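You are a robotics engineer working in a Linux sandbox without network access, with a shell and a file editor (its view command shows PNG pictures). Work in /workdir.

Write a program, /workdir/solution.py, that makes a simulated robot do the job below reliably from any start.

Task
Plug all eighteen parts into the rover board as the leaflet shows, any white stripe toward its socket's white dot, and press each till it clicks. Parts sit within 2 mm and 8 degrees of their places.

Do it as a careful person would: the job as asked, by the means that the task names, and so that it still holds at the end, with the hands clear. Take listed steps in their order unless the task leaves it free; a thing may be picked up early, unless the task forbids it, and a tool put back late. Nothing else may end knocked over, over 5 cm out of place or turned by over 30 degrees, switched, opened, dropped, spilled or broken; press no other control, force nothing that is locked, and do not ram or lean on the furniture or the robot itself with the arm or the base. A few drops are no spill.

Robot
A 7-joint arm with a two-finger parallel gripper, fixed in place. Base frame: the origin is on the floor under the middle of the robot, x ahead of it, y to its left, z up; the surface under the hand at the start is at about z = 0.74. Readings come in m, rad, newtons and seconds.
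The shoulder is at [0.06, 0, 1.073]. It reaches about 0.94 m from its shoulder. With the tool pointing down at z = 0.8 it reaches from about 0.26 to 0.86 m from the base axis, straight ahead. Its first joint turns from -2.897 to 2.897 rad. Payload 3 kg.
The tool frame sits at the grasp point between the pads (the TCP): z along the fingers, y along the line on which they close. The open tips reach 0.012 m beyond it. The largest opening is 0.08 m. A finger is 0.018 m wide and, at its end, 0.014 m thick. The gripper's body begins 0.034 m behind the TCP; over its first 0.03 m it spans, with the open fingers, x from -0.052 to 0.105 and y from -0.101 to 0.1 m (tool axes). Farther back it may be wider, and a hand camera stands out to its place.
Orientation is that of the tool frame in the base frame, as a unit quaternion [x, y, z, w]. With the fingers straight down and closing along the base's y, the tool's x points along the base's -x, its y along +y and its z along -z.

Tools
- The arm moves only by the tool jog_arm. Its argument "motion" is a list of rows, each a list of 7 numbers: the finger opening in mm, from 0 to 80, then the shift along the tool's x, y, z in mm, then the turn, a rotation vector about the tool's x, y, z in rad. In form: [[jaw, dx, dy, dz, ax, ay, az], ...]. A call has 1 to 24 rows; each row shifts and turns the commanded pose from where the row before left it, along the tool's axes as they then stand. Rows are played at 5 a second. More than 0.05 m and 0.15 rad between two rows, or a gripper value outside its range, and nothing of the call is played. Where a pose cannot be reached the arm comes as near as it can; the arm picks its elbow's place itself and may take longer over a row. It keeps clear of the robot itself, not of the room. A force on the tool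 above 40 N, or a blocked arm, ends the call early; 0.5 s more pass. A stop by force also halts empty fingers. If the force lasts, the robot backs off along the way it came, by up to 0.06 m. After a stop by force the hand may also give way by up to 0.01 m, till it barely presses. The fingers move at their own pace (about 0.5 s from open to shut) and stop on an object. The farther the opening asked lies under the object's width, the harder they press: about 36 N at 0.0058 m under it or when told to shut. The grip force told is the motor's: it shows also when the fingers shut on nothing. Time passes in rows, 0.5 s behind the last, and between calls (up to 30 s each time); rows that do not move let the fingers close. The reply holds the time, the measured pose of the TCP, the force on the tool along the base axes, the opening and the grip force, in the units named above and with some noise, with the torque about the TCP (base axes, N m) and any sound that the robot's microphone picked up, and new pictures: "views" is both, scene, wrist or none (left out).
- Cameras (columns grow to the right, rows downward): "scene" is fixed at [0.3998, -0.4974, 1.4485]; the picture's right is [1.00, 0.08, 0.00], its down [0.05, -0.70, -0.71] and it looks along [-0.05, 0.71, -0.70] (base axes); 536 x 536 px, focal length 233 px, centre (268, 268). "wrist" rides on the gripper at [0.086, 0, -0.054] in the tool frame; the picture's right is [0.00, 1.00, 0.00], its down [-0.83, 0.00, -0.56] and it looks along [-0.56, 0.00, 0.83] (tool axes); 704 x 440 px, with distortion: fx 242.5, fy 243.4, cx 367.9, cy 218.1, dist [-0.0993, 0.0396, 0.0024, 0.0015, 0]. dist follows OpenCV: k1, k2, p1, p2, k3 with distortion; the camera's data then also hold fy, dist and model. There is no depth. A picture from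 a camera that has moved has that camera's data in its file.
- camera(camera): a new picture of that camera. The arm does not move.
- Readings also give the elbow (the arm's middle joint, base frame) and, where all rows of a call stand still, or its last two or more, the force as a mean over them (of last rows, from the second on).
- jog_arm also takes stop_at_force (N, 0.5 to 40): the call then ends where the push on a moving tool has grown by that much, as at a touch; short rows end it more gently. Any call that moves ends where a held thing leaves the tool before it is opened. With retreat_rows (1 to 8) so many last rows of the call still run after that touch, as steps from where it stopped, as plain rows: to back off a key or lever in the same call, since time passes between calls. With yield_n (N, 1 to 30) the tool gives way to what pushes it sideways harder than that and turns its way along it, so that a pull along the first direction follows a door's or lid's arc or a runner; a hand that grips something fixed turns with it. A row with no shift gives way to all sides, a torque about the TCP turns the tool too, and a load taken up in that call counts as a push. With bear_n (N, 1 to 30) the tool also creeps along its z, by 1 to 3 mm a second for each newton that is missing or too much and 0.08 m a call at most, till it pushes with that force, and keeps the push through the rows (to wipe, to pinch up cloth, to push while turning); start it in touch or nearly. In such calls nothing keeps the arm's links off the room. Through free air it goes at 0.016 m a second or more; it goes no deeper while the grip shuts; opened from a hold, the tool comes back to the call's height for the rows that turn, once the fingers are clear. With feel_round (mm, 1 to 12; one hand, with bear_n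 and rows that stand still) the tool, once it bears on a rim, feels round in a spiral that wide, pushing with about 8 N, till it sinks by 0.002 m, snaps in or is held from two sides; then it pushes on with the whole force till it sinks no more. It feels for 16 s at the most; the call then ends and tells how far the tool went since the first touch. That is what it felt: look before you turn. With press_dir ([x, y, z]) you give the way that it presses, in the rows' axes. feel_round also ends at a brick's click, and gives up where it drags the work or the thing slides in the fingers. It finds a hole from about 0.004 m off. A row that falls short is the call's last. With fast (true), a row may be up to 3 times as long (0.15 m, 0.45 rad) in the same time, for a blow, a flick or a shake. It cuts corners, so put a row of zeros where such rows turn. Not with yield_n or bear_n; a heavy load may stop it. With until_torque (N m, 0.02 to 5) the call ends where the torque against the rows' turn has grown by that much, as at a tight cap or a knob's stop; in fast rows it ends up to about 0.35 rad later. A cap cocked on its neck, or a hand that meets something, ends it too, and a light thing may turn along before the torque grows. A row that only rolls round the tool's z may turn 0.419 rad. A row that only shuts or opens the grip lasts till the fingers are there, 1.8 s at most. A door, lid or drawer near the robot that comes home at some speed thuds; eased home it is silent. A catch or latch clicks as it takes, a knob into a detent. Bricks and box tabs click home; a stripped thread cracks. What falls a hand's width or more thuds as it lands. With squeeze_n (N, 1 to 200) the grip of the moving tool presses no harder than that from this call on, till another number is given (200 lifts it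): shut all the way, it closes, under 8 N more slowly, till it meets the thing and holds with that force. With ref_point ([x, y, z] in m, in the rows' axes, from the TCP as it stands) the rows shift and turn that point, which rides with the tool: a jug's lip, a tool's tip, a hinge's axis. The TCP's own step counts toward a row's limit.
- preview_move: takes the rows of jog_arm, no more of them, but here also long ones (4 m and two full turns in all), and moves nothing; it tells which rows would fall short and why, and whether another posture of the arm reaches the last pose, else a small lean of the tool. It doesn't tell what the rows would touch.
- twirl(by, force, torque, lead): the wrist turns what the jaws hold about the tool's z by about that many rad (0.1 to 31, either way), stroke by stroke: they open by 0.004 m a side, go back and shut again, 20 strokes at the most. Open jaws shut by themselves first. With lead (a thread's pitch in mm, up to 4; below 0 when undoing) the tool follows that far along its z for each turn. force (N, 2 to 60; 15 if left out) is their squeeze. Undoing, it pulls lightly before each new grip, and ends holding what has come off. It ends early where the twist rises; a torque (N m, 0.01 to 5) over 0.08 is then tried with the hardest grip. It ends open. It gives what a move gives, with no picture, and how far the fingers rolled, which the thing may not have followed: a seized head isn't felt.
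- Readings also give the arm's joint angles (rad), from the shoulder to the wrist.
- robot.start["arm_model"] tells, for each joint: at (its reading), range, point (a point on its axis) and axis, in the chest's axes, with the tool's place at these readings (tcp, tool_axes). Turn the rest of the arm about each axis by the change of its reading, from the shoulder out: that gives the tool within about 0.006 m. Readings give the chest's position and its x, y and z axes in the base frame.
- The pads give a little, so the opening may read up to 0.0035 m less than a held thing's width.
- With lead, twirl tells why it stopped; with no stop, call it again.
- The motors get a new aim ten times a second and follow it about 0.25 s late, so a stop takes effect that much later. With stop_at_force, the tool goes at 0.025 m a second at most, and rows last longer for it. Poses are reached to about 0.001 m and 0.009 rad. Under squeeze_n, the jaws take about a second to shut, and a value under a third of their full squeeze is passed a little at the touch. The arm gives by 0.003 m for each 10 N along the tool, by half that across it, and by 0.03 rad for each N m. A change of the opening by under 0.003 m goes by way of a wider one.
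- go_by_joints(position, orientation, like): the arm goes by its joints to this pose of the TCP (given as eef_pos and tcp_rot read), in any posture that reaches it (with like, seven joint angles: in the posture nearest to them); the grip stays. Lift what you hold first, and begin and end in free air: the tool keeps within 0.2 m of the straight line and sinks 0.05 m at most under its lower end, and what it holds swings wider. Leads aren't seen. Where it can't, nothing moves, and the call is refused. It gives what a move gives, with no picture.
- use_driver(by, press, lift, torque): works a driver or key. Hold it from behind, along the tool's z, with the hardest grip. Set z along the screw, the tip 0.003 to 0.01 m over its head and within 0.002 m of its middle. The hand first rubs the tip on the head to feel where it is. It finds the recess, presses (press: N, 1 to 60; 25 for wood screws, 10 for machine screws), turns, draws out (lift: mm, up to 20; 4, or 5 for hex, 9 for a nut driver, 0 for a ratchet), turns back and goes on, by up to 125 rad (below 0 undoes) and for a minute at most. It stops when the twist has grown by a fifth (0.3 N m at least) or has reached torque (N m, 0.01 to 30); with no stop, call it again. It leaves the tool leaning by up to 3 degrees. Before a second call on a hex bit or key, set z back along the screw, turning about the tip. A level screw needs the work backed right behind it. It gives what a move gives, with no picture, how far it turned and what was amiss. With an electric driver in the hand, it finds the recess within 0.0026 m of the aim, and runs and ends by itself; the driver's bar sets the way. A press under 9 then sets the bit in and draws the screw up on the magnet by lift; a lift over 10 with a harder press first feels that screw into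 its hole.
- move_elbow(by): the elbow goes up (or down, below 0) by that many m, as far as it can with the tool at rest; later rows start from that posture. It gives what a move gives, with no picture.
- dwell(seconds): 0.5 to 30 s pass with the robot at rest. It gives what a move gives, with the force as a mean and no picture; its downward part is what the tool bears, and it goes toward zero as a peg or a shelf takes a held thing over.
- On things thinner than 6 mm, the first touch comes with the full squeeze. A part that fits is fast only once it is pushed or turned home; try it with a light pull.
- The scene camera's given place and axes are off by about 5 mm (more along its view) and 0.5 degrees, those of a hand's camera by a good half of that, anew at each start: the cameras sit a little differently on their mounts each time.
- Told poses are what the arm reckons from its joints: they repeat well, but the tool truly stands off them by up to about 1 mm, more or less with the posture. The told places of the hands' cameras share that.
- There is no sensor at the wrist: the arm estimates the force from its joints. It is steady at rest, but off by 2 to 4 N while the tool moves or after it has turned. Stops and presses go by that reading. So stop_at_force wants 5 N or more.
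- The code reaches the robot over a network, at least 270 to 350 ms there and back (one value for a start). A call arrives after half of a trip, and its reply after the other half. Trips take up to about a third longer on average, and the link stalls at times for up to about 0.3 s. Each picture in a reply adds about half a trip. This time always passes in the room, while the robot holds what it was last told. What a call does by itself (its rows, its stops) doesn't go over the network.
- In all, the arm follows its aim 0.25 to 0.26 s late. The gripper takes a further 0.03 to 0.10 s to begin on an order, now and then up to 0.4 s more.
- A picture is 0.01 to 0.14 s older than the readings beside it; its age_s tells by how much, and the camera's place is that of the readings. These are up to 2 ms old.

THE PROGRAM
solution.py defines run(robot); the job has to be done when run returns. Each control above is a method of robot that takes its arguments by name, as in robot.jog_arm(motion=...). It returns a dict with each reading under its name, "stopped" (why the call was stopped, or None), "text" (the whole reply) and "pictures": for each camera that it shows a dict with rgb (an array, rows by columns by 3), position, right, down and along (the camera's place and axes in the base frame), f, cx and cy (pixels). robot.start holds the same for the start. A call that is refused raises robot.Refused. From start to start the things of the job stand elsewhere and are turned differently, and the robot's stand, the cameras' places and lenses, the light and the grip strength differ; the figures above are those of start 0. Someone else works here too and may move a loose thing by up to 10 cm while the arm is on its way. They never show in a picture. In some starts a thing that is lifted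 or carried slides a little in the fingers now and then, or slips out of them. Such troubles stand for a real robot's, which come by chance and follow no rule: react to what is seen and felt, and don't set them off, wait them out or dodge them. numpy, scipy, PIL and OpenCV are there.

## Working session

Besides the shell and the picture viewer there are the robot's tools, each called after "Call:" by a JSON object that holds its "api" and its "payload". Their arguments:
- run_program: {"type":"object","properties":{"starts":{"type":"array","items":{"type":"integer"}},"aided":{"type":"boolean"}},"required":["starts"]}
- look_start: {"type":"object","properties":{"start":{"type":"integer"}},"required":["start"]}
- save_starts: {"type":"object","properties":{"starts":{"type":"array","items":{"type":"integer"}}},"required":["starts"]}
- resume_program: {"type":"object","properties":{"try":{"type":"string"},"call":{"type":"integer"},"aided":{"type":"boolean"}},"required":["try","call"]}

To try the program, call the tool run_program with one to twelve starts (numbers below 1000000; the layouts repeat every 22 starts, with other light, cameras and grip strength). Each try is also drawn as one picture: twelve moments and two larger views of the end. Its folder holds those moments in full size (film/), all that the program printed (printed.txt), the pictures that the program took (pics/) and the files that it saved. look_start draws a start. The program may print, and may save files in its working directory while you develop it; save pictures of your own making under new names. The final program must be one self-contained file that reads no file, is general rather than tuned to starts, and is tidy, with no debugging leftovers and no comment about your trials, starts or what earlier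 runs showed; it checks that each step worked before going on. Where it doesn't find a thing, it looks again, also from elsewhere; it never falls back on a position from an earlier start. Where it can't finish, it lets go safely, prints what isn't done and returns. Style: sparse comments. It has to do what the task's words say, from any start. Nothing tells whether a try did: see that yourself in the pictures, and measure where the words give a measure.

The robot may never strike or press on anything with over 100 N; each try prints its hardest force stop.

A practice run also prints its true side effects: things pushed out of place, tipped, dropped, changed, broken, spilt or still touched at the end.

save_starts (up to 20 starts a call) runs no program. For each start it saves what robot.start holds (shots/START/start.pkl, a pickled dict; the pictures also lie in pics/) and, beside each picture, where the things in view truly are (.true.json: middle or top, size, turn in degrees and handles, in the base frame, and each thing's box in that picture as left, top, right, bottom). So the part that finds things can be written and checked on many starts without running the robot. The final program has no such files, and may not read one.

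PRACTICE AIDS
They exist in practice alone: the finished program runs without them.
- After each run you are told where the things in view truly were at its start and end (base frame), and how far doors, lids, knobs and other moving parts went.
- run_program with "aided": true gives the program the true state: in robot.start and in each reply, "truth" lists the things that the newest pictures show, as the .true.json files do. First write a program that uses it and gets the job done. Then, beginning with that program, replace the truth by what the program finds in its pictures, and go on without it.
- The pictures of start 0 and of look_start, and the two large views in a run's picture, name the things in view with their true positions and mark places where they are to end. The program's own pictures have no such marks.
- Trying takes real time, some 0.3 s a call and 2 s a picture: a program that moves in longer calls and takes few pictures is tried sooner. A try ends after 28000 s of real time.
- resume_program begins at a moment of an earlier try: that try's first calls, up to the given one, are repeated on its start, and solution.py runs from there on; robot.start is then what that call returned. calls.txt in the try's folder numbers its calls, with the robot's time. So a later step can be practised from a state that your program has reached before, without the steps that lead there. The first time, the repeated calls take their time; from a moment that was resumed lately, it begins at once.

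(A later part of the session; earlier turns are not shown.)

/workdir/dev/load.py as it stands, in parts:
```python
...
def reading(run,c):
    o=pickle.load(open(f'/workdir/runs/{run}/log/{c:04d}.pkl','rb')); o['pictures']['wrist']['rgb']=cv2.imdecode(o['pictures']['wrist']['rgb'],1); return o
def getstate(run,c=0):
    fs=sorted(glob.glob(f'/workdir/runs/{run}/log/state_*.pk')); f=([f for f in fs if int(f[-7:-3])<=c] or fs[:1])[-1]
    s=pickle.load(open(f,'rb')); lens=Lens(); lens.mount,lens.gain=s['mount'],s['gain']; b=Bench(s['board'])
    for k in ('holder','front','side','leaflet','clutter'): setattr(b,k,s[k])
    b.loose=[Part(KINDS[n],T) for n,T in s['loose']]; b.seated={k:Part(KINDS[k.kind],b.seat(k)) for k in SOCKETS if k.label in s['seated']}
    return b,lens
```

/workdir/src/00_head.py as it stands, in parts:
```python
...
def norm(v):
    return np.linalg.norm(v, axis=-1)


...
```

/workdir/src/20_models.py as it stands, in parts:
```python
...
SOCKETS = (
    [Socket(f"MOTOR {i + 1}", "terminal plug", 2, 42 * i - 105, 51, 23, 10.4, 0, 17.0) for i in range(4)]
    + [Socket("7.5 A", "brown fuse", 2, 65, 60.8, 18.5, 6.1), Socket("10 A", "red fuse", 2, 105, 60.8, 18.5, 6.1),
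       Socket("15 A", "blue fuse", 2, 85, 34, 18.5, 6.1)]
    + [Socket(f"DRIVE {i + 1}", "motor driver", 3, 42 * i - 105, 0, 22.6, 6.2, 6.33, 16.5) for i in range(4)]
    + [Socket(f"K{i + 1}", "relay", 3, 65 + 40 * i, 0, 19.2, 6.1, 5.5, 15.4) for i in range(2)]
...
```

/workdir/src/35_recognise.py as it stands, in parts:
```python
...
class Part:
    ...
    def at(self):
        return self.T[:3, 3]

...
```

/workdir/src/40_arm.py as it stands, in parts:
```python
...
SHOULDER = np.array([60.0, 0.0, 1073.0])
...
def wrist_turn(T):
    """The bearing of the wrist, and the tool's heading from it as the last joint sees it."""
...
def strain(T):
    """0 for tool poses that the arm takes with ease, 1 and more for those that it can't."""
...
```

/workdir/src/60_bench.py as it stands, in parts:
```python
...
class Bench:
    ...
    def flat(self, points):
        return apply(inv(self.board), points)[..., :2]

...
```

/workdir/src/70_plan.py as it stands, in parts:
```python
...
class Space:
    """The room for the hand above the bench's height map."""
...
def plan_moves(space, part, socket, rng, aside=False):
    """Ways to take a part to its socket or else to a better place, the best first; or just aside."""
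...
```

```bash
cd /workdir; cat src/60_bench.py src/20_models.py dev/trace.py; cat dev/ev.sh dev/load.py
```

```text
# ---------------------------------------------------------------- the bench

AREA = np.array([-440.0, -360.0]), np.array([440.0, 120.0])
MAP = np.array([-640.0, -560.0]), np.array([660.0, 380.0])
LEAFLET_WIDTH, LEAFLET_SLOPE = 420.0, 1.4
SURE = 0.34


def grid_points(lo, hi, step):
    return np.dstack(np.meshgrid(np.arange(lo[0], hi[0], step), np.arange(lo[1], hi[1], step)))


def paint(image, points, value=1, margin=0):
    """Raise the image to a value within the outline of points given in cells."""
    lo = np.maximum(np.floor(points.min(0)).astype(int) - margin - 1, 0)
    patch = image[lo[1]:max(int(points[:, 1].max()) + margin + 2, 0), lo[0]:max(int(points[:, 0].max()) + margin + 2, 0)]
    if patch.size:
        inside = np.zeros(patch.shape, np.uint8)
        cv2.fillConvexPoly(inside, cv2.convexHull(np.round(points - lo).astype(np.int32)), 1)
        patch[(cv2.dilate(inside, disc(margin)) > 0) & (patch < value)] = value


def disc(radius):
    return cv2.getStructuringElement(cv2.MORPH_ELLIPSE, (2 * radius + 1,) * 2) if radius > 1 else np.ones((2 * radius + 1,) * 2, np.uint8)


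def find_step(slopes, lo, step, outward, offsets, length, middles, strength):
    """The straight edge of that length, about square to `outward`, that is strongest in a field of colour slopes."""
    best = -np.inf, None
    along = np.arange(middles[0] - length / 2, middles[1] + length / 2, 4)
    offsets = np.arange(*offsets)
    for a in outward + np.arange(-20, 20.1, 0.5) * DEG:
        normal, tangent = np.array([np.cos(a), np.sin(a)]), np.array([np.sin(a), -np.cos(a)])
        cells = ((offsets[:, None, None] * normal + along[:, None] * tangent - lo) / step).astype(np.float32)
        sums = np.cumsum(cv2.remap(slopes @ normal.astype(np.float32), cells, None, cv2.INTER_LINEAR), 1)
        n = int(length / 4) - 1
        score = strength((sums[:, n:] - sums[:, :-n]) / n)
        i, j = np.unravel_index(np.argmax(score), score.shape)
        if score[i, j] > best[0]:
            best = score[i, j], (offsets[i] * normal + (along[j] + length / 2) * tangent, normal)
    return best[1]


class Bench:
    """What is known of the surroundings. Flat points are in the board's frame, heights above the floor."""

    def __init__(self, board):
        self.board, self.holder, self.loose, self.seated = board, None, [], {}
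        self.front, self.side, self.leaflet = (AREA[0], -EY[:2]), (AREA[0], -EX[:2]), None
        self.clutter, self.fixed, self.disturbed = np.zeros((0, 2)), None, False

    def flat(self, points):
        return apply(inv(self.board), points)[..., :2]

    def spot(self, xy, z):
        return np.r_[apply(self.board, [*xy, 0])[:2], z]

    def plane(self, z):
        return shifted(self.board, (z - self.board[2, 3]) * EZ)

    def seat(self, socket):
        return self.board @ pose(p=socket.at + (SEAT + KINDS[socket.kind].height / 2) * EZ)

    def beyond(self, xy):
        """How far points are beyond the table's front edge, its side edge and the foot of what stands behind the board."""
        front, side = ((xy - point) @ normal for point, normal in (self.front, self.side))
        if self.leaflet is None:
            return front, side, xy[..., 1] - MOUNTING[0][1][1]
        point, normal = self.leaflet
        past_end = np.maximum(abs((xy - point) @ (normal[1], -normal[0])) - LEAFLET_WIDTH / 2 - 15, 0)
        return front, side, np.maximum((xy - point) @ normal - 5 * past_end, xy[..., 1] - AREA[1][1] + past_end.clip(0, 8) * 10 - 80)

    def plates(self):
        return ([apply(self.board, corners(*b)) for b in (PCB, *MOUNTING)]
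                + ([] if self.holder is None else [apply(self.holder, corners(*HOLDER))]))

    def hollows(self):
        """The sockets and the holder's pockets."""
        return ([apply(self.board, corners(lo, (*hi[:2], RIM))) for s in SOCKETS for lo, hi in s.boxes]
                + [apply(self.holder, at + corners((-x / 2, -y / 2, 0), (x / 2, y / 2, RIM))) for at, (x, y) in POCKETS if self.holder is not None])

    def heights(self, without=None):
        """The top of everything, in cells of 1 mm."""
        if self.fixed is None:
            xy = grid_points(*MAP, 1.0)
            front, side, behind = self.beyond(xy)
            top = np.where(front > 5, -200, np.where(xy[..., 0] > AREA[1][0] + 25, 90, 0))
            self.fixed = TABLE + np.where(side > 15, 900, np.where(behind > 0, np.maximum(top, 4 + LEAFLET_SLOPE * behind), top)).astype(np.float32)
            for points in self.plates() + self.hollows():
                paint(self.fixed, self.flat(points) - MAP[0], points[:, 2].max())
            clutter = np.zeros(self.fixed.shape, np.float32)
            clutter[tuple((self.clutter - MAP[0]).astype(int).T[::-1])] = TABLE + 28
            self.fixed = np.maximum(self.fixed, cv2.dilate(clutter, disc(4)))
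        top = self.fixed.copy()
        for part in self.loose + list(self.seated.values()):
            if part is not without:
                for lo, hi in part.kind.boxes:
                    points = apply(part.T, corners(lo, hi))
                    paint(top, self.flat(points) - MAP[0], points[:, 2].max())
        return top

    def find_edges(self, pictures):
        lo, hi, step, total, weight = AREA[0] - 60, AREA[1] + 100, 2.0, 0, 1e-9
        for picture in pictures:
            rgb, valid, distance = plan_view(picture, self.plane(TABLE), lo, hi, step)
            tone = blur(tones(rgb @ OPPONENT.T / np.float32(np.median(rgb[valid]) + 10)), 0.8) * np.float32((1, 3, 3))
            w = (cv2.erode(valid.astype(np.uint8), disc(4)) * (200 / distance) ** 6).astype(np.float32)[..., None, None]
            total += w * np.stack([cv2.Sobel(tone, -1, *d, scale=1 / 8) for d in ((1, 0), (0, 1))], -1).clip(-0.1, 0.1)
            weight += w
        slopes = total / weight
        self.front = find_step(slopes, lo, step, -np.pi / 2, (265, 400), 600, (-5, 5), norm)
        self.side = find_step(slopes, lo, step, np.pi, (300, 480), 300, (-120, -110), lambda s: -s[..., 0])
        self.leaflet = find_step(slopes, lo, step, np.pi / 2, (92, 190), LEAFLET_WIDTH, (-150, 150), lambda s: s[..., 0])
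        self.fixed = None

    def find_holder(self, pictures):
        step, total, weight = 2.0, 0, 1e-9
        for picture in pictures:
            rgb, valid, distance = plan_view(picture, self.plane(HOLDER_TOP + 5), *AREA, step)
            light = np.log(rgb.mean(2) + 10)
            w = valid * (200 / distance) ** 6
            total, weight = total + w * ramp(cv2.morphologyEx(light, cv2.MORPH_BLACKHAT, disc(6)), 0.2, 0.7), weight + w
        dark = blur((total / weight * (abs(grid_points(*AREA, step)) > -PCB[0][:2]).any(2)).astype(np.float32), 1)
        best = -1, None
        for heading in np.r_[-20:20:0.5, 160:200:0.5] * DEG:
            R, pattern = rot(EZ * heading), np.zeros((141, 261), np.float32)
            for at, (x, y) in POCKETS:
                outline = (at + [(-x / 2, -y / 2, 0), (x / 2, -y / 2, 0), (x / 2, y / 2, 0), (-x / 2, y / 2, 0)]) @ R[:2].T / step + (130, 70)
                cv2.polylines(pattern, [np.round(outline * 16).astype(np.int32)], True, 1, 1, 8, 4)
            _, score, _, at = cv2.minMaxLoc(cv2.filter2D(dark, -1, (pattern - blur(pattern, 4)) / pattern.sum(), borderType=cv2.BORDER_CONSTANT))
            if score > best[0]:
                best = score, self.plane(HOLDER_TOP) @ pose(R, (*(AREA[0] + step * np.array(at)), 0))
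        score, T = best
        if score > 0.05:
            pairs = [(shape, Crop(q, apply(T, at), max(size) / 2 + 8, 0.8)) for shape, (at, size) in zip(POCKET_SHAPES, POCKETS)
                     for q in nearest(pictures, apply(T, at), 1)]
            self.holder, self.fixed = refine(pairs, T, T, (3, 3, 0.02, 1e-4, 1e-4, 0.02))[0], None

    def is_on_holder(self, spot):
        return self.holder is not None and (abs(apply(inv(self.holder), spot))[:2] < HOLDER[1][:2]).all()

    def is_on_board(self, spot):
        return (self.flat(spot) > PCB[0][:2]).all() and (self.flat(spot) < PCB[1][:2]).all()

    def holder_rise(self, picture, spot):
        """How far the holder's pockets round a spot are seen to be lifted."""
        rises, cost = np.arange(0, 10.1, 2), np.zeros(6)
        for shape, (at, size) in zip(POCKET_SHAPES, POCKETS):
            middle = apply(self.holder, at + RIM * EZ)
            if norm(middle - spot) < 125 and picture.shows(middle + corners((-8, -8, -4), (8, 8, 4))).mean() > 0.7:
                crop = Crop(picture, middle, max(size) / 2 + 14, 0.8)
                cost += [misfit(shape, shifted(self.holder, rise * EZ), [crop]) for rise in rises]
        return rises[np.argmin(cost)]

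    def strangeness(self, picture, lo, hi, step, level):
        """Where a picture shows something that isn't part of the bench, laid on the plane z = level."""
        rgb, valid, _ = plan_view(picture, self.plane(level), lo, hi, step)
        eye = picture.T[:3, 3]

        def covered(solids, margin):
            mask = np.zeros(valid.shape, np.uint8)
            for points in solids:
                seen = eye + (points - eye) * ((eye[2] - level) / np.maximum(eye[2] - points[:, 2:], 10))
                paint(mask, (self.flat(seen) - lo) / step, 1, margin)
            return mask > 0

        under = self.flat(eye) + (grid_points(lo, hi, step) - self.flat(eye)) * (eye[2] - TABLE) / (eye[2] - level)
        board = covered(self.plates()[:1], 1)
        valid &= board | (np.max(self.beyond(under), 0) < -2)
        valid &= ~covered([apply(p.T, corners(*b)) for p in self.seated.values() for b in p.kind.boxes], 2)
        if not valid.any():
            return np.zeros(valid.shape, np.float32), valid
        tone = tones(blur(rgb, 0.7) @ OPPONENT.T / np.float32(np.median(rgb[valid]) + 10))
        light, vivid, green = tone[..., 0], ramp(norm(tone[..., 1:]), 0.08, 0.16), greenness(blur(rgb, 0.7))
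        open_ground = ~covered(self.hollows(), 1)
        dark = ramp(cv2.morphologyEx(light, cv2.MORPH_BLACKHAT, np.ones((int(30 / step),) * 2)), 0.4, 0.75) * open_ground
        strange = np.maximum(vivid, dark)
        if board.any():
            bright = light - cv2.medianBlur(np.uint8(np.clip(40 * light + 128, 0, 255)), 2 * int(20 / step) + 1) / 40 + 3.2
            unlike = np.maximum((1 - green) * np.maximum(vivid, ramp(bright, 0.2, 0) * open_ground), green * vivid * ramp(bright, 0.35, 0.6) * open_ground)
            strange = np.where(board, unlike, strange)
        return strange.astype(np.float32), valid

    def blobs(self, pictures, lo, hi):
        """Spots where something lies, the clearest first, and the cells under things too big to be parts."""
        step, level, total, weight = 1.5, TABLE + 13, 0, 1e-9
        xy = grid_points(lo, hi, step)
        z = np.full(xy.shape[:2], TABLE, np.float32)
        for points in self.plates():
            paint(z, (self.flat(points) - lo) / step, points[:, 2].max())
        z += 11
        for picture in pictures:
            strange, valid = self.strangeness(picture, lo - 30, hi + 30, step, level)
            eye, height = self.flat(picture.T[:3, 3]), picture.T[2, 3]
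            cells = ((eye + (xy - eye) * ((height - level) / (height - z))[..., None] - lo + 30) / step).astype(np.float32)
            w = cv2.remap(valid.astype(np.float32), cells, None, cv2.INTER_LINEAR) * (200 / np.hypot(norm(xy - eye), height - z)) ** 6
            total, weight = total + w * cv2.remap(strange, cells, None, cv2.INTER_LINEAR), weight + w
        strange = np.where(weight > 1e-3, total / weight, 0).astype(np.float32)
        big = cv2.dilate(cv2.morphologyEx(np.uint8(strange > 0.5), cv2.MORPH_OPEN, np.ones((int(36 / step),) * 2)), disc(2)) > 0
        for line in ((1, int(66 / step)), (int(66 / step), 1)):
            strange -= cv2.morphologyEx(strange, cv2.MORPH_OPEN, np.ones(line), borderValue=0)
        mass = blur(strange * (cv2.dilate(np.uint8(big), disc(3)) == 0), 5 / step)
        peaks = np.argwhere((mass > 0.15) & (mass >= cv2.dilate(mass, disc(int(16 / step)))))
        return [self.spot(xy[i, j], z[i, j]) for i, j in sorted(peaks, key=lambda p: -mass[tuple(p)])], xy[big]

    def update(self, pictures, centre=None, radius=0.0):
        """Bring the loose parts up to date, everywhere or round a spot; there the nearest one is recognised afresh."""
        lo, hi = AREA if centre is None else (self.flat(centre) - radius - 20, self.flat(centre) + radius + 20)
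        spots, clutter = self.blobs(pictures, lo, hi)
        if centre is None:
            self.clutter, self.fixed = clutter, None
        else:
            spots = [centre] + [s for s in spots if 14 < norm((s - centre)[:2]) < radius]
        for part in list(self.loose):
            views = [Evidence(q, part.at) for q in nearest(pictures, part.at, 3)] if centre is None or norm(part.at - centre) < radius else []
            if len(views) > 1 and (Part(part.kind, part.T, views).fit < SURE - 0.1 or centre is not None and norm(part.at - centre) < 12):
                self.loose.remove(part)
        for spot in spots:
            chosen, known = nearest(pictures, spot, 4), self.loose + list(self.seated.values())
            if len(chosen) > 1 and not any(p.covers(spot, 5) for p in known):
                part = recognise(chosen, spot, KINDS.values(), 14)
                if part and part.fit > SURE and not any(p.covers(part.at, 2) for p in known):
                    part.pictures = chosen
                    self.loose.append(part)


def nearest(pictures, spot, count):
    """The pictures that show a spot best, from different sides."""
    box = spot + corners((-12, -12, -8), (12, 12, 8))
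    left = [q for q in pictures if q.shows(box).mean() > 0.7 and angle(spot - q.T[:3, 3], q.T[:3, 2]) < 1.0]
    chosen = []
    while left and len(chosen) < count:
        q = min(left, key=lambda q: norm(q.T[:3, 3] - spot) * (1 + sum(ramp(angle(q.T[:3, 3] - spot, c.T[:3, 3] - spot), 0.5, 0) for c in chosen)))
        chosen.append(q)
        left.remove(q)
    return chosen
TABLE = 740.0
BOARD_TOP = 761.6
SOCKET_TOP = 7.3
SEAT = 2.0


class Socket:
    """A place on the board: x runs along the rows, away from the white dots, and y toward the leaflet."""

    def __init__(self, label, kind, step, x, y, length, width, row=0.0, dot=None):
        self.label, self.kind, self.step, self.at = label, kind, step, np.array([x, y, 0.0])
        self.dot = None if dot is None else self.at - dot * EX
        solids = [s for k in {-row, row} for s in frame("black", x, y + k, length, width, 1.03, 0, SOCKET_TOP)]
        self.boxes = [(np.array([x - length / 2, y + k - width / 2, 0]), np.array([x + length / 2, y + k + width / 2, SOCKET_TOP]))
                      for k in {-row, row}]
        self.shape = Shape(solids + ([] if dot is None else [prism("white", x - dot, y, 2.9, 0, 0.1)]))
        self.half = length / 2 + 12


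SOCKETS = (
    [Socket(f"MOTOR {i + 1}", "terminal plug", 2, 42 * i - 105, 51, 23, 10.4, 0, 17.0) for i in range(4)]
    + [Socket("7.5 A", "brown fuse", 2, 65, 60.8, 18.5, 6.1), Socket("10 A", "red fuse", 2, 105, 60.8, 18.5, 6.1),
       Socket("15 A", "blue fuse", 2, 85, 34, 18.5, 6.1)]
    + [Socket(f"DRIVE {i + 1}", "motor driver", 3, 42 * i - 105, 0, 22.6, 6.2, 6.33, 16.5) for i in range(4)]
    + [Socket(f"K{i + 1}", "relay", 3, 65 + 40 * i, 0, 19.2, 6.1, 5.5, 15.4) for i in range(2)]
    + [Socket("MCU", "controller", 4, -91, -50, 42.2, 6.2, 7.6, 27.0), Socket("GYRO", "gyro", 4, -32, -50, 22.6, 6.2, 6.33, 16.5),
       Socket("RADIO", "radio", 4, 17, -50, 22.6, 6.2, 6.33, 20.0), Socket("5 V", "regulator", 4, 65, -50, 22.6, 6.2, 6.33, 17.0),
       Socket("BUZZER", "buzzer", 4, 105, -50, 14.2, 6.2)])
PCB = np.array([-133.0, -81.5, -1.6]), np.array([127.0, 75.5, 0.0])
MOUNTING = [((-141, -89.5, -21), (135, 83.5, -13.4)), ((-166, -15, -21), (160, 9, -11))]
HOLDER = (-245, -62, -7), (245, 62, 0)
HOLDER_TOP, RIM = 747.0, 8.0
POCKETS = [(np.array([54.0 * (i % 9 - 4), 30.5 if i < 9 else -30.5, 0]), size) for i, size in enumerate([
    (22.6, 18.9), (23, 10.4), (19.2, 17.1), (18.5, 6.1), (22.6, 18.9), (22.6, 18.9), (23, 10.4), (22.6, 18.9), (6.1, 18.5),
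    (23, 10.4), (14.2, 6.2), (22.6, 18.9), (17.1, 19.2), (21.4, 42.2), (18.5, 6.1), (23, 10.4), (22.6, 18.9), (18.9, 22.6)])]
POCKET_SHAPES = [Shape(frame("black", *at[:2], *size, 1.03, 0, SOCKET_TOP)) for at, size in POCKETS]


class Kind:
    """A type of part: pins toward -z, white stripe toward -x, origin at half its height.

    The solid tagged "key" is the one to grip. The parts without a stripe also don't stand on their pins.
    """

    def __init__(self, solids, colour, striped=True):
        self.height = max(s[3] for s in solids)
        self.shape, self.colour, self.striped = Shape(solids, (0, 0, self.height / 2)), colour, striped
        lo, hi = self.shape.lo, self.shape.hi
        self.size = hi.max(0) - lo.min(0)
        held = self.shape.tags.index("key")
        self.body = lo[held], hi[held]
        self.faces_from = [max(lo[(hi[:, k] > hi[held, k] - 1) & (lo[:, 2] <= lo[held, 2]), 2].min(), 8 - self.height / 2) for k in (0, 1)]
        self.boxes = [(lo[lo[:, 2] == z].min(0), hi[lo[:, 2] == z].max(0)) for z in np.unique(lo[:, 2])]


# colours: lightness against the surroundings, its spread, saturation, hue in degrees
PLAIN = {"black": (-0.9, 0.35, 0, 0), "metal": (-0.1, 0.6, 0, 0), "white": (0.65, 0.3, 0, 0), "gold": (-0.25, 0.55, 0.3, 68)}


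def pins(count, row, height):
    return [block("gold", (i - (count - 1) / 2) * 2.54, y, 0.7, 0.7, 0, height) for y in sorted({-row, row}) for i in range(count)]


def module(length, width, stripe, *on_top, count=7, row=6.35):
    pads = [block("metal", (i - (count - 1) / 2) * 2.54, y, 1.3, 1.3, 14.2, 14.4) for y in (-row, row) for i in range(count)]
    headers = [block("black", 0, y, count * 2.54 + 1.1, 3.3, 6.05, 12.2) for y in (-row, row)]
    return (pins(count, row, 6.05) + headers + [block("key", 0, 0, length, width, 12.2, 14.2)] + pads
            + [block("white", stripe, 0, 3.2, 9.2, 14.2, 14.3), *on_top])


def fuse(colour):
    return Kind([block("metal", x, 0, 5.3, 0.7, 0, 6.7) for x in (-4.6, 4.6)] + [block("key", 0, 0, 18.4, 5.0, 6.7, 19.0)], colour, False)


KINDS = {
    "motor driver": Kind(module(20.6, 15.2, -8.5, block("metal2", 4, 0, 9.1, 8.8, 14.2, 15.1),
                                *[block("metal1", 4, y * 1.32, 9.1, 0.9, 15.1, 23.1) for y in (-3, -1, 1, 3)]), (-0.3, 0.45, 0.2, -45)),
    "gyro": Kind(module(20.5, 16.6, -8.5, block("black1", -1, 0, 4.8, 4.8, 14.2, 15.2), block("gold1", 6.85, 0, 3.9, 6.7, 14.2, 16.6)), (-0.25, 0.45, 0.42, 34)),
    "radio": Kind(module(29, 16.3, -13, block("metal1", -2.04, 0, 11.9, 8.9, 14.2, 16.2), prism("gold1", 10.8, 0, 3.05, 14.2, 23.9, 6)), PLAIN["black"]),
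    "regulator": Kind(module(22.5, 17.2, -9.6, block("metal1", -2.06, 0, 7.7, 7.7, 14.2, 18.6), prism("metal2", 7, 0, 3.1, 14.2, 21.2, 12)), (-0.3, 0.45, 0.22, -153)),
    "controller": Kind(module(44.6, 18.6, -20.5, prism("black1", 1.7, 0, 5.6, 14.2, 15.2, 4), block("metal1", -10.8, 0, 3.8, 5.65, 14.2, 15.7),
                              block("metal2", 18.8, 0, 8.2, 7.5, 14.2, 17.7), count=15, row=7.62), (-0.3, 0.45, 0.28, -107)),
    "relay": Kind(pins(5, 5.5, 6.3) + [block("key", 0, 0, 19.4, 15.5, 6.3, 22), block("white", -7.45, 0, 3.1, 13.3, 22, 22.1)], (-0.05, 0.45, 0.48, 53)),
    "terminal plug": Kind([block("key1", 0, 0, 18.8, 5.7, 0, 6.4), block("key", 0, 0, 22.5, 12.5, 6.4, 20.1), block("white", -9.1, 0, 3.1, 11.1, 20.1, 20.2)]
                          + [s for x in -4.43 + 4.39 * np.arange(4) for s in (prism("metal", x, -3, 1.65, 20.1, 20.2, 10),
                                                                             block("black", x, 3, 3, 3, 20.1, 20.2))], (-0.05, 0.4, 0.27, 149)),
    "brown fuse": fuse((-0.29, 0.45, 0.36, 53)), "red fuse": fuse((-0.19, 0.45, 0.53, 32)), "blue fuse": fuse((-0.09, 0.45, 0.37, -115)),
    "buzzer": Kind(pins(3, 0, 6.4) + [block("key1", 0, 0, 15.5, 15.5, 6.4, 9.2), prism("key", 0, 0, 7.3, 9.2, 18), prism("black", 0, 0, 1.6, 18, 18.1, 10)],
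                   (0.1, 0.45, 0.45, 76), False)}
# ---- dev tracer
import pickle,time,os,sys,traceback
np.set_printoptions(precision=1,suppress=True,linewidth=200)
NAME={v:k for k,v in KINDS.items()}; LOG=[]; J=[]; T0=time.time(); _IO=np.linalg.inv(OPPONENT)
def say(*a):
    arm=J[0].arm; print('[%d %ds r%d]'%(CALLS[0],arm.reading['time'],time.time()-T0),*a,flush=True)
CALLS=[0]
def d6(T): return untwist(T)*[1,1,1,57.3,57.3,57.3]
def wrap(cls,name,before=None,after=None):
    f=getattr(cls,name)
    def g(self,*a,**k):
        c=before(self,*a,**k) if before else None
        r=f(self,*a,**k)
        if after: after(self,r,c,*a,**k)
        return r
    setattr(cls,name,g)
def overlay(shape,T,q,half=24,k=2):
    c=Crop(q,T[:3,3],half,.3); rgb=np.clip(c.image@_IO.T*110/255,0,1)**.7*255; im=cv2.resize(rgb.astype(np.uint8)[...,::-1],None,fx=k,fy=k,interpolation=cv2.INTER_CUBIC)
    f=shape.shade[shape.render(c.inverse@T,c.focal*k,c.size*k)]; e=np.zeros(f.shape,bool); e[1:]|=f[1:]!=f[:-1]; e[:,1:]|=f[:,1:]!=f[:,:-1]
    im[e]=(im[e]*0.55+np.array([0,255,255])*0.45).astype(np.uint8); return im
def snap(tag,kind,T,pics):
    os.makedirs('ov',exist_ok=True); cv2.imwrite('ov/%04d_%s.jpg'%(CALLS[0],tag),np.hstack([overlay(kind.shape,T,q) for q in pics]))
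def fl(T): b=J[0].bench; return np.r_[b.flat(T[:3,3]),T[2,3]-TABLE]
def truth(p):
    ts=[t for t in J[0].arm.reading.get('truth',[]) if t['name'].replace(' module','')==NAME[p.kind]]
    if not ts: return ''
    t=min(ts,key=lambda t:norm(np.array(t['centre'])*1000-p.at)); return 'truth d%s tilt %d'%((np.array(t['centre'])*1000-p.at)@J[0].bench.board[:3,:3],t['tilt'])
def dp(p): return '%s %s tilt %.0f fit %.2f'%(NAME[p.kind],fl(p.T).round(),p.tilt/DEG,p.fit)
def _note(s,r,c,reading):
    if J:
        CALLS[0]+=1
        if 'wrist' in reading['pictures']:
            o=dict(reading,call=CALLS[0],pictures={'wrist':dict(reading['pictures']['wrist'],rgb=cv2.imencode('.png',reading['pictures']['wrist']['rgb'])[1])}); s.picture.call=CALLS[0]
            os.makedirs('log',exist_ok=True); pickle.dump(o,open('log/%04d.pkl'%CALLS[0],'wb'))
        extra=[l for l in reading['text'].split('\n') if 'heard' in l and 'snap' not in l or 'reach' in l or 'left' in l]
        if reading['stopped'] or extra: say('   !',(reading['stopped'] or '')[:60],[e[:150] for e in extra],fl(s.T) if J[0].bench else '',s.force,np.array(reading['joint angles']))
        TR.append((s.T[2,3],s.force.copy(),'snap' in reading['text'],s.T[:3,3].copy()))
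TR=[]
wrap(Arm,'note',after=_note)
def _cf(s,r,c,stops):
    CALLS[0]+=1
    if not r: say('   preview no')
wrap(Arm,'can_follow',after=_cf)
def state(s):
    b=s.bench; pickle.dump(dict({k:getattr(b,k) for k in ('board','holder','front','side','leaflet','clutter')},mount=s.arm.lens.mount,gain=s.arm.lens.gain,loose=[(NAME[p.kind],p.T) for p in b.loose],seated=[k.label for k in b.seated]),open('log/state_%04d.pk'%CALLS[0],'wb'))
wrap(Job,'__init__',after=lambda s,r,c,robot:J.append(s))
wrap(Job,'calibrate',after=lambda s,r,c:say('calibrated',len(r),s.bench.board[:3,3],d6(s.arm.lens.mount)))
wrap(Job,'survey',after=lambda s,r,c,*a,**k:say('survey',len(s.bench.loose),'holder',fl(s.bench.holder).round() if s.bench.holder is not None else None,s.bench.front[0],s.bench.side[0],s.bench.leaflet[0],'; '.join(dp(p) for p in s.bench.loose if p.tilt>.15 or p.fit<.45),'MISSING',collections.Counter(k.kind for k in SOCKETS if k not in s.bench.seated)-collections.Counter(NAME[p.kind] for p in s.bench.loose)))
wrap(Job,'fill',before=lambda s,k:(state(s),say('====',k.label)))
def _ins(s,r,c,spot):
    say(' inspect',fl(pose(p=spot)).round(),dp(r)+' '+truth(r) if r else 'NOTHING',len(s.bench.loose))
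    if r: snap('see',r.kind,r.T,r.pictures)
wrap(Job,'inspect',after=_ins)
def _ch(s,m,c,part,socket,aside):
    Tp,Tg=m.start@m.grip.G,m.goal@m.grip.G; d=np.degrees
    say(' plan %s c%.1f ax%s slant %.0f pick %.0f%s goal %.0f%s lv%d hold %.2f -> %s tilt %.0f'%('PLUG' if m.final else 'move' if type(m.grip) is Grips else 'pinch',m.cost,'xy'[int(abs(m.grip.G[1,1])>.5)],d(m.grip.slant),d(angle(Tp[:3,2],-EZ)),'c' if Tp[2,0]<-.05 else '',d(angle(Tg[:3,2],-EZ)),'c' if Tg[2,0]<-.05 else '',m.grip.level,type(m.grip)(m.grip.kind,m.grip.G[None],0,0,0,0).hold()[0][0],fl(m.goal).round(),d(angle(m.goal[:3,2],EZ))),'levelled' if m.start is not part.T else '')
wrap(Job,'choose',after=_ch)
wrap(Job,'pick',after=lambda s,r,c,p,m,d:say(' picked','w %.1f/%.1f'%(s.arm.opening,m.grip.width)) if r else (say(' DOUBT'),snap('doubt',p.kind,p.T,[s.arm.picture])))
def _mh(s,r,c):
    say(' hold fit %.2f'%r,np.r_[s.held[:3,3]-c[:3,3],rotvec(s.held@inv(c))*57.3],'w %.1f'%s.arm.opening,truth(Part(s.part.kind,s.arm.T@s.held))); snap('hold',s.part.kind,s.arm.T@s.held,[s.arm.picture])
wrap(Job,'measure_hold',before=lambda s:s.held.copy(),after=_mh)
def _pr(s,r,c,goal):
    t=TR[c:]; f0=t[min(2,len(t)-1)][1]
    say(' press',r,' '.join('%.1f/%.0f%s'%(z-goal[2,3],f[2]-f0[2],'*' if sn else '') for z,f,sn,_ in t[2:]),'xy',((s.arm.T[:3,3]-goal[:3,3])@goal[:3,:3])[:2])
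wrap(Job,'press',before=lambda s,g:len(TR),after=_pr)
wrap(Job,'let_go',before=lambda s:say(' let go',' '.join('%.1f/%.0f'%(z-TABLE,f[2]) for z,f,_,_ in TR[-5:])) if s.held is None or abs(fl(s.arm.T@s.held)[:2]).max()>110 else 0)
def _is(s,r,c,k,pics):
    e=d6(inv(s.bench.seat(k))@POL[0])
    if not r or len(pics)==1 or norm(e[:3])>1.6 or norm(e[3:])>5: say(' seated',k.label,r,len(pics),e,truth(Part(KINDS[k.kind],s.bench.seat(k))))
    if not r: snap('seat',KINDS[k.kind],POL[0],pics)
POL=[0]; _polish=polish
def polish(*a,**k): POL[0]=_polish(*a,**k); return POL[0]
def _hr(s,r,c,q,spot):
    if r: say(' holder rise',r)
wrap(Bench,'holder_rise',after=_hr)
wrap(Arm,'go_by_joints',before=lambda s,T:say(' GO BY JOINTS',s.reading['joint angles']))
wrap(Job,'put_away',before=lambda s:say(' PUT AWAY'))
def _end(s):
    import resource; say('end rss',resource.getrusage(0).ru_maxrss//1024,'cpu',round(time.process_time()))
    if s.bench:
        state(s); print('final',' | '.join('%s %s'%(k.label,truth(Part(KINDS[k.kind],s.bench.seat(k)))[7:]) for k in SOCKETS))
wrap(Job,'withdraw',before=_end)
_work=Job.work
def work(s):
    try: _work(s)
    except Exception: traceback.print_exc(file=sys.stdout); raise
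Job.work=work
wrap(Job,'is_seated',after=_is)
#!/bin/bash
# unusual events of a run
for r in "$@"; do echo "#### $r"; grep -a -v "====\|press True\|seated .* True\|preview no\|hold fit\|picked\|let go\|plan PLUG c[0-2]\| inspect .*fit\|^final\|calibrated" /workdir/runs/$r/printed.txt | sed 's/the force on the tool changed by as much a/touch/; s/stopped in row/row/' | cut -c1-${W:-170}; done
import os
os.environ['OPENBLAS_NUM_THREADS']='1'
import glob,pickle,time,sys
for _f in sorted(glob.glob('/workdir/src/*.py')): exec(compile(open(_f).read(),_f,'exec'))
np.set_printoptions(precision=2,suppress=True,linewidth=200)
_IO=np.linalg.inv(OPPONENT)
def show(im,k=3,g=0.7,s=110):
    rgb=np.clip(im@_IO.T*s/255,0,1)**g*255
    return cv2.resize(rgb.astype(np.uint8)[...,::-1],None,fx=k,fy=k,interpolation=cv2.INTER_CUBIC)
def overlay(m,k=3):
    im=show(m.crop.image,k); f=m.shape.shade[m.shape.render(m.T,m.crop.focal*k,m.crop.size*k)]
    e=np.zeros(f.shape,bool); e[1:]|=f[1:]!=f[:-1]; e[:,1:]|=f[:,1:]!=f[:,:-1]
    im[e]=(im[e]*0.45+np.array([0,255,255])*0.55).astype(np.uint8); return im
def grid(ims,cols):
    ims=list(ims); h=max(i.shape[0] for i in ims); w=max(i.shape[1] for i in ims)
    ims=[cv2.copyMakeBorder(i,0,h-i.shape[0],0,w-i.shape[1],0) for i in ims]
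    while len(ims)%cols: ims.append(ims[0]*0)
    return np.vstack([np.hstack(ims[i:i+cols]) for i in range(0,len(ims),cols)])
def readlog(run): return [o for o in pickle.load(open(f'/workdir/runs/{run}/log.pkl','rb')) if 'wrist' in o['pictures']]
def calls(run): return sorted(int(f[-8:-4]) for f in glob.glob(f'/workdir/runs/{run}/log/[0-9]*.pkl'))
def reading(run,c):
    o=pickle.load(open(f'/workdir/runs/{run}/log/{c:04d}.pkl','rb')); o['pictures']['wrist']['rgb']=cv2.imdecode(o['pictures']['wrist']['rgb'],1); return o
def getstate(run,c=0):
    fs=sorted(glob.glob(f'/workdir/runs/{run}/log/state_*.pk')); f=([f for f in fs if int(f[-7:-3])<=c] or fs[:1])[-1]
    s=pickle.load(open(f,'rb')); lens=Lens(); lens.mount,lens.gain=s['mount'],s['gain']; b=Bench(s['board'])
    for k in ('holder','front','side','leaflet','clutter'): setattr(b,k,s[k])
    b.loose=[Part(KINDS[n],T) for n,T in s['loose']]; b.seated={k:Part(KINDS[k.kind],b.seat(k)) for k in SOCKETS if k.label in s['seated']}
    return b,lens
```

```bash
cd /workdir; nproc; free -g; ls runs/018_start3 | head; W=170 dev/ev.sh 018_start13 | head -40; echo; W=170 dev/ev.sh 018_start1 | head -40
```

```text
2
               total        used        free      shared  buff/cache   available
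Mem:               3           0           3           0           0           3
Swap:              0           0           0
calls.txt
film
film.png
log
ov
pics
printed.txt
solution.py
#### 018_start13
[30 82s r517] survey 18 holder [  -3. -185.    7.] [   5. -292.] [-384. -120.] [-17.5 151.1] regulator [ 157. -101.    9.] tilt 124 fit 0.57; brown fuse [-139. -106.    3
[35 128s r557]  plan pinch c32.0 axx slant 90 pick 0 goal 1 lv1 hold 0.27 -> [  -1. -221.   17.] tilt 90 
[54 171s r588]    ! row 1: the force on the tool passed its limit at  [] [  -0.4 -220.3   27.9] [-1.9 -0.1  5.9] [-0.4  0.4  0.4  2.6 -0.7  0.2 -1.7]
[60 189s r615]  plan move c12.8 axx slant 90 pick 1 goal 0 lv1 hold 0.17 -> [ 185. -164.    9.] tilt 90 levelled
[68 214s r631]    ! row 3: the force on the tool passed its limit at  [] [   1.3 -220.5   32.7] [-2.5 -1.1  7.3] [-0.5  0.4  0.5  2.6 -0.9  0.3 -2. ]
7.5 A: the fingers did not close on it properly
[78 238s r660]  plan move c13.7 axx slant 90 pick 0 goal 0 lv1 hold 0.15 -> [ 182. -194.    9.] tilt 90 levelled
7.5 A: the fingers did not close on it properly
[103 320s r725]  plan move c2.5 axx slant 0 pick 3 goal 3 lv1 hold 0.75 -> [ -61. -194.   16.] tilt 3 
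[129 390s r788]  plan move c1.3 axy slant 0 pick 1 goal 0 lv1 hold 0.48 -> [  68. -200.   17.] tilt 0 
[137 408s r800]  holder rise 2.0
[153 443s r842]  plan pinch c54.9 axx slant 91 pick 0 goal 0 lv1 hold 0.37 -> [  95. -236.   14.] tilt 91 
[163 468s r855]  holder rise 2.0
[177 498s r894]  plan pinch c31.0 axx slant 92 pick 0 goal 2 lv1 hold 0.26 -> [  53. -155.   17.] tilt 90 
[203 560s r948]  plan move c7.0 axx slant 90 pick 7 goal 0 lv1 hold 0.34 -> [-289. -254.    2.] tilt 90 
[229 625s r992]  plan PLUG c4.1 axx slant 25 pick 67 goal 25c lv1 hold 0.30 -> [65. 61. 33.] tilt 0 
[345 868s r1164]  holder rise 2.0
[403 976s r1249]  plan move c1.5 axy slant 10 pick 10c goal 10c lv1 hold 0.78 -> [-250.   34.   10.] tilt 0 
[500 1169s r1384]    ! row 6: touch [] [222.5  19.   24.8] [ 1.  -0.5 -0.3] [-0.7  0.7  0.3  1.9 -0.4  0.5 -2. ]
[566 1299s r1482]  plan move c20.8 axx slant 100 pick 11c goal 10c lv0 hold 0.60 -> [206.  -5.   8.] tilt 90 
[589 1355s r1524]  plan move c3.3 axx slant 60 pick 30c goal 60 lv1 hold 0.62 -> [ 197. -143.   19.] tilt 0 
[621 1435s r1571]  holder rise 2.0
[645 1484s r1624]  plan move c9.8 axx slant 90 pick 1 goal 0 lv0 hold 0.44 -> [110.  28.  30.] tilt 90 
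[667 1542s r1666]  plan move c5.8 axx slant 55 pick 34c goal 55 lv0 hold 0.26 -> [ 230. -143.   19.] tilt 0 
[810 1855s r1863]  holder rise 4.0
[811 1860s r1867]  holder rise 4.0
[812 1866s r1872]  holder rise 4.0
[813 1872s r1877]  holder rise 2.0
[848 1939s r1971] survey 6 holder [  -4. -189.    7.] [   5. -292.] [-384. -120.] [-17.5 151.1] regulator [ 157. -101.    9.] tilt 124 fit 0.57; terminal plug [ 14. -70. 
[911 2103s r2063]  seated GYRO False 1 [ 1.9  0.2  1.9  0.9 -1.4  0.2] truth d[0.2 0.3 1.2] tilt 1
[922 2147s r2091]  inspect [ 14. -70.  17.] NOTHING 3
[957 2223s r2138]  plan move c19.2 axx slant 120 pick 6 goal 30c lv1 hold 0.68 -> [284. -14.   9.] tilt 90 
[982 2284s r2182]  plan move c3.0 axx slant 30 pick 51 goal 30c lv1 hold 0.77 -> [254.  49.  11.] tilt 0 
[984 2298s r2188]  DOUBT
[989 2317s r2208]  plan move c2.8 axx slant 35 pick 46 goal 35c lv1 hold 0.72 -> [269.   1.  11.] tilt 0 
[1049 2454s r2320] end rss 289 cpu 362
all eighteen parts are plugged in

#### 018_start1
[30 86s r514] survey 18 holder [  -3. -185.    7.] [   5. -294.] [-384. -120.] [ -9.1 142. ] terminal plug [ 188. -213.   13.] tilt 90 fit 0.90; relay [163. -57.  10.] ti
[199 487s r858]  plan move c3.7 axy slant 55 pick 35c goal 55 lv1 hold 0.77 -> [  -4. -212.   25.] tilt 0 
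[262 631s r970]  plan move c4.4 axx slant 45 pick 45 goal 40c lv1 hold 0.65 -> [-292. -239.   10.] tilt 5 
[275 670s r994]    ! row 5: the force on the tool passed its limit at  [] [-289.2 -250.7   60.7] [ 1.4 -2.6  0.6] [ 2.   0.6 -0.5  2.3 -0.3  0.1  1.3]
MOTOR 4: the arm was stopped on its way
[276 672s r995]    ! row 1: the force on the tool passed its limit at  [] [-291.1 -250.6   60.7] [  2.2 -10.    5.8] [ 2.   0.6 -0.5  2.3 -0.3  0.1  1.3]
[278 673s r996]  PUT AWAY
[279 677s r1001]    ! row 3: the force on the tool passed its limit at  [] [-290.4 -250.8   68.8] [  1.9 -17.6  11.5] [ 1.8  0.5 -0.3  2.2 -0.2  0.2  1.1]
[282 680s r1004]  PUT AWAY
[297 714s r1039]  plan move c20.4 axx slant 120 pick 28 goal 30 lv1 hold 0.59 -> [-286. -215.    6.] tilt 90 
[324 784s r1088]  plan move c3.7 axx slant 50 pick 40c goal 50 lv1 hold 0.61 -> [-163. -185.   17.] tilt 0 
[488 1152s r1358]  plan move c19.5 axy slant 120 pick 17c goal 30 lv1 hold 0.64 -> [  83. -230.   17.] tilt 90 
[513 1220s r1408]  plan move c4.3 axy slant 45 pick 39c goal 45 lv1 hold 0.46 -> [ -34. -233.   19.] tilt 0 
[608 1438s r1555]  plan move c2.8 axy slant 55 pick 34c goal 55 lv1 hold 0.72 -> [239. -23.  11.] tilt 0 
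[737 1731s r1735]  press False 8.6/0 7.6/2 7.4/4 7.2/6 7.0/9 6.8/11 6.8/11 5.7/12 5.2/13 3.9/12 3.5/11 3.5/13 3.3/15 3.2/14 2.7/16 2.6/15 2.5/17 2.5/7 2.5/4 2.5/2 xy [ 1.
[761 1769s r1759]  press False 7.5/0 6.4/0 5.7/2 5.7/4 5.7/7 5.7/10 5.7/11 5.6/13 5.5/14 4.9/15 4.1/13 3.7/15 3.5/15 3.2/17 3.0/17 2.6/18 2.6/8 2.7/4 2.7/2 xy [ 0.  -0.5]
MCU: it sits badly in the fingers
[766 1778s r1767]  PUT AWAY
[838 1931s r1865]  seated GYRO False 1 [ 1.8  0.4  1.5 -0.6 -1.8  0.6] truth d[0.1 0.8 0.2] tilt 1
[917 2129s r1994] end rss 285 cpu 252
all eighteen parts are plugged in
```

```bash
cd /workdir; grep -a -n "no way to grip" runs/018_start17/printed.txt | head -3; n=$(grep -a -n "no way to grip" runs/018_start17/printed.txt | head -1 | cut -d: -f1); sed -n "$((n-45)),$((n+3))p" runs/018_start17/printed.txt | grep -av "preview no" | cut -c1-200; head -2 runs/018_start17/printed.txt | cut -c1-600; sed -n '1,3p' runs/018_start17/calls.txt | cut -c1-300
```

```text
99:DRIVE 2: no way to grip it
126:DRIVE 2: no way to grip it
174:DRIVE 4: no way to grip it
[282 697s r1035]  inspect [-147. -290.    6.] terminal plug [-146. -290.    6.] tilt 88 fit 1.03 truth d[ 1.2  1.4 -0.2] tilt 90 13
[283 697s r1039]  plan move c3.4 axx slant 25 pick 63 goal 25c lv1 hold 0.58 -> [-199. -107.   10.] tilt 0 
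[292 720s r1051]  picked w 22.1/22.5
[294 731s r1060]  hold fit 0.63 [ 0.2  0.1  2.6 -1.5  1.3  0.5] w 22.1 truth d[ 1.3 -1.   0.4] tilt 3
[302 744s r1069]  let go 25.1/-0 23.6/-1 23.6/-0 23.8/1 23.6/5
[307 761s r1082]  inspect [-199. -107.   10.] terminal plug [-199. -110.   11.] tilt 1 fit 0.94 truth d[ 0.6  1.7 -0.9] tilt 0 13
[308 761s r1083]  plan PLUG c0.0 axy slant 0 pick 1 goal 0 lv1 hold 0.75 -> [21. 51. 34.] tilt 0 
[317 782s r1094]  picked w 12.0/12.5
[318 785s r1099]  hold fit 0.35 [ 0.   0.8 -0.2  0.6  0.7  0.5] w 12.0 truth d[ 0.7  0.9 -1. ] tilt 1
[334 810s r1116]  press True 7.2/0 6.4/2 5.7/4 5.4/5 4.6/6 4.3/8 4.2/8 3.9/9 3.2/10 3.2/10 1.0/8* 1.0/6 1.0/2 xy [ 0.3 -0.1]
[336 814s r1120]  seated MOTOR 4 False 1 [ 1.8  0.   2.1 -0.3  0.3 -0.3] truth d[1.2 0.7 0.3] tilt 1
[340 829s r1130] ==== DRIVE 1
[343 840s r1141]  inspect [178.  13.  11.] motor driver [178.  13.  12.] tilt 1 fit 0.57 truth d[ 1.   0.9 -0.6] tilt 0 12
[344 840s r1142]  plan PLUG c0.4 axx slant 0 pick 1 goal 0 lv1 hold 0.59 -> [-105.    0.   35.] tilt 0 
[352 857s r1152]  picked w 19.9/20.6
[354 866s r1159]  hold fit 0.24 [ 0.   0.1 -1.7  0.  -1.2  0.2] w 19.6 truth d[ 0.7 -0.9 -2. ] tilt 0
[367 886s r1173]  press True 8.0/0 7.6/1 6.8/2 6.2/4 5.8/5 5.6/5 4.1/7 2.5/6* 2.5/3 2.5/2 xy [0.3 0.1]
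[369 890s r1177]  seated DRIVE 1 True 1 [-0.1  0.3  1.4 -5.2 -0.1  0.1] truth d[1.1 0.  0.9] tilt 5
[369 890s r1177] ==== DRIVE 2
[372 901s r1186]  inspect [-274.  -20.   11.] motor driver [-274.  -20.   11.] tilt 2 fit 0.44 truth d[ 1.6  1.4 -0.3] tilt 0 11
DRIVE 2: no way to grip it
[403 925s r1224]  inspect [-274.  -20.   11.] motor driver [-274.  -21.   11.] tilt 2 fit 0.44 truth d[ 1.5  1.4 -0.2] tilt 0 11
[15 44s r75] calibrated 8 [431.4 596.2 761.6] [1.7 0.5 0.7 0.1 0.2 0.1]
[30 86s r528] survey 19 holder [  -9. -187.    7.] [   5. -294.] [-384. -120.] [ 25. 131.] buzzer [ -60. -114.   10.] tilt 178 fit 0.89; terminal plug [  -6. -101.   11.] tilt 89 fit 0.77; terminal plug [-147. -290.    6.] tilt 89 fit 0.93; motor driver [-113. -279.    7.] tilt 91 fit 0.53; motor driver [ 262. -110.   11.] tilt 1 fit 0.42; brown fuse [-279. -240.   13.] tilt 10 fit 0.49 MISSING Counter()
1 6.5 s jog_arm
2 11.8 s preview_move
3 16.2 s jog_arm
```

```bash
cd /workdir; grep -a "preview" runs/018_start17/calls.txt | head -3 | cut -c1-400; ls runs/018_start17/log | grep state
```

```text
2 11.8 s preview_move
4 18.2 s preview_move
6 23.4 s preview_move
state_0030.pk
state_0064.pk
state_0098.pk
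state_0133.pk
state_0171.pk
state_0208.pk
state_0278.pk
state_0340.pk
state_0369.pk
state_0466.pk
state_0525.pk
state_0993.pk
state_1028.pk
state_1065.pk
state_1150.pk
state_1184.pk
state_1219.pk
state_1255.pk
state_1297.pk
state_1777.pk
state_2253.pk
```

```bash
cd /workdir/dev; cat x_edge.py | head -20; cat > /tmp/a.py <<'E'
from load import *
b,lens=getstate('018_start17',369)
p=min(b.loose,key=lambda p:norm(b.flat(p.at)-(-274,-20))); print(p.at, norm(p.at[:2]-SHOULDER[:2]), np.degrees(np.arctan2(b.board[1,0],b.board[0,0])))
sp=Space(b,p); rng=np.random.default_rng(0)
s=[k for k in SOCKETS if k.label=='DRIVE 2'][0]
for n,m in enumerate(plan_moves(sp,p,s,rng)):
    T=m.start@m.grip.G; G=m.goal@m.grip.G
    print(n,m.final,round(m.cost,1),'strain',strain(T).round(2),strain(G).round(2),'z',T[:3,2],'turn',np.round(wrist_turn(T),2),np.round(wrist_turn(G),2))
    if n>12: break
o=reading('018_start17',372); print(o['joint angles'],o['eef_pos'])
E
cp /tmp/a.py a_tmp.py; python3 a_tmp.py
```

```text
import pickle
np.set_printoptions(precision=1,suppress=True,linewidth=200)
def run(robot):
    arm=Arm(robot); s=pickle.load(open('/workdir/runs/012_start16/log/state_0173.pk','rb')); B=s['board']; bench=Bench(B)
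    h=np.arctan2(B[1,1],B[0,1])
    def probe(x,y,tag,turn=0,z=42,d=14):
        R=pointing_down(h+turn)
        arm.move(pose(arm.aim[:3,:3],arm.aim[:3,3]*(1,1,0)+(0,0,TABLE+z+12)),pose(R,bench.spot((x,y),TABLE+z+12)),pose(R,bench.spot((x,y),TABLE+z)),jaw=0)
        arm.creep(pose(R,bench.spot((x,y),TABLE+z-2)),3); arm.creep(pose(R,bench.spot((x,y),TABLE+z-3)),3)
        ok=arm.play(between(arm.aim,shifted(arm.aim,-d*EZ),2),stop_at_force=8)
        print(tag,ok,bench.flat(arm.T[:3,3]),'tip z %.1f'%(arm.T[2,3]-TABLE-12.2),arm.force,'w %.1f'%arm.opening,flush=True)
    arm.move(pose(pointing_down(h),bench.spot((-75,-95),TABLE+80)))
    for e in (-75,-77,-79,-81,-83): probe(-75,e-14,'front(y) %d'%e,np.pi/2)
    for e in (127,129,131,133): probe(e+9,-45,'right(-x) %d'%e,np.pi/2)
    # MCU socket front edge at y=-60.7, top 29.6
    for e in (-60,-62,-64,-66,-68): probe(-91,e-9,'mcu(-x) %d'%e,0,50,14)
    for e in (-59,-61,-63): probe(-91,e-14,'mcu(y) %d'%e,np.pi/2,50,14)
    # MCU socket left edge at x=-112.1
    for e in (-112,-114,-116,-118): probe(e-9,-50,'mcu(+x) %d'%e,np.pi/2,50,14)
[268.18 816.97 751.1 ] 843.0740482716147 -57.73101376134953
0 False 2.9 strain 0.23 -0.0 z [ 0.51  0.32 -0.8 ] turn [1.44 2.3 ] [ 1.2  -0.64]
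1 False 2.9 strain 0.23 -0.0 z [ 0.51  0.32 -0.8 ] turn [1.44 2.3 ] [ 1.05 -0.49]
2 False 3.1 strain 0.23 -0.0 z [ 0.51  0.32 -0.8 ] turn [1.44 2.3 ] [ 0.82 -0.17]
3 False 3.1 strain 0.23 0.0 z [ 0.51  0.32 -0.8 ] turn [1.44 2.3 ] [0.91 1.22]
4 False 3.1 strain 0.23 0.07 z [ 0.51  0.32 -0.8 ] turn [1.44 2.3 ] [ 0.54 -1.59]
5 False 3.2 strain 0.5 0.0 z [ 0.45  0.28 -0.85] turn [ 1.42 -0.83] [0.58 1.32]
6 False 3.2 strain 0.5 0.0 z [ 0.45  0.28 -0.85] turn [ 1.42 -0.83] [1.29 0.55]
7 False 3.3 strain 0.72 -0.0 z [-0.25  0.42 -0.87] turn [1.23 0.95] [ 1.36 -0.8 ]
8 False 3.3 strain 0.23 -0.0 z [ 0.51  0.32 -0.8 ] turn [1.44 2.3 ] [ 1.34 -0.78]
9 False 3.3 strain 0.73 0.0 z [-0.25  0.42 -0.87] turn [1.23 0.95] [0.7  3.04]
10 False 3.4 strain 0.72 0.0 z [-0.25  0.42 -0.87] turn [1.23 0.95] [0.81 2.89]
11 False 3.4 strain 0.23 0.0 z [ 0.51  0.32 -0.8 ] turn [1.44 2.3 ] [1.56 0.58]
12 False 3.4 strain 0.82 -0.0 z [ 0.38  0.24 -0.89] turn [1.41 2.33] [ 1.02 -0.46]
13 False 3.5 strain 0.5 -0.0 z [ 0.45  0.28 -0.85] turn [1.42 2.32] [ 1.06 -0.49]
[1.384, 1.058, 0.037, 1.07, -0.414, 0.831, 1.148] [0.2266, 0.797, 0.8409]
```

```bash
cd /workdir; n=$(grep -a -n "no free way" runs/018_start2/printed.txt | head -1 | cut -d: -f1); sed -n "$((n-6)),$((n+12))p" runs/018_start2/printed.txt | cut -c1-220; head -2 runs/018_start2/printed.txt | cut -c1-200; ls runs/018_start2/log | tail -8
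```

```text
[307 685s r1002]  press True 7.7/0 6.2/1 5.1/2 4.2/3 4.0/5 3.7/7 3.6/9 3.3/10 3.1/10 2.2/10 1.8/11 1.8/11 -0.0/11* -0.2/5 -0.2/3 -0.2/2 xy [-1.  -0.4]
[309 688s r1005]  seated DRIVE 1 True 1 [ 0.   0.1  1.3 -0.2  3.   0.9] truth d[-0.7 -0.2  0.9] tilt 1
[309 688s r1005] ==== DRIVE 2
[312 698s r1015]  inspect [-345. -106.   12.] motor driver [-345. -106.   11.] tilt 0 fit 0.56 truth d[-0.3 -0.2 -0.2] tilt 0 10
[313 698s r1019]  plan move c4.3 axx slant 40 pick 40 goal 40 lv1 hold 0.61 -> [ -34. -182.   18.] tilt 0 
[322 724s r1031]  picked w 20.2/20.6
DRIVE 2: no free way
[325 727s r1034]  PUT AWAY
[328 732s r1040]  PUT AWAY
[331 737s r1045]  PUT AWAY
[334 742s r1050]  PUT AWAY
Traceback (most recent call last):
  File "solution.py", line 1727, in fill
    self.set_down(move.goal, type(move.grip) is Grips)
    ~~~~~~~~~~~~~^^^^^^^^^^^^^^^^^^^^^^^^^^^^^^^^^^^^^
  File "solution.py", line 1576, in set_down
    self.travel(shifted(goal @ inv(self.held), 24 * EZ), look=True)
    ~~~~~~~~~~~^^^^^^^^^^^^^^^^^^^^^^^^^^^^^^^^^^^^^^^^^^^^^^^^^^^^
  File "solution.py", line 1345, in travel
[15 42s r69] calibrated 8 [468.3 559.6 761.6] [ 1.5 -3.9  1.2 -0.1  0.3  0.1]
[30 83s r505] survey 18 holder [  -3. -185.    7.] [   5. -294.] [-384. -120.] [ 42.8 153.4] regulator [ 155. -101.   11.] tilt 78 fit 0.57; gyro [ 154. -257.   10.] tilt 84 fit 0.59; brown fuse [-111
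state_0095.pk
state_0129.pk
state_0161.pk
state_0203.pk
state_0237.pk
state_0270.pk
state_0309.pk
state_0334.pk
```

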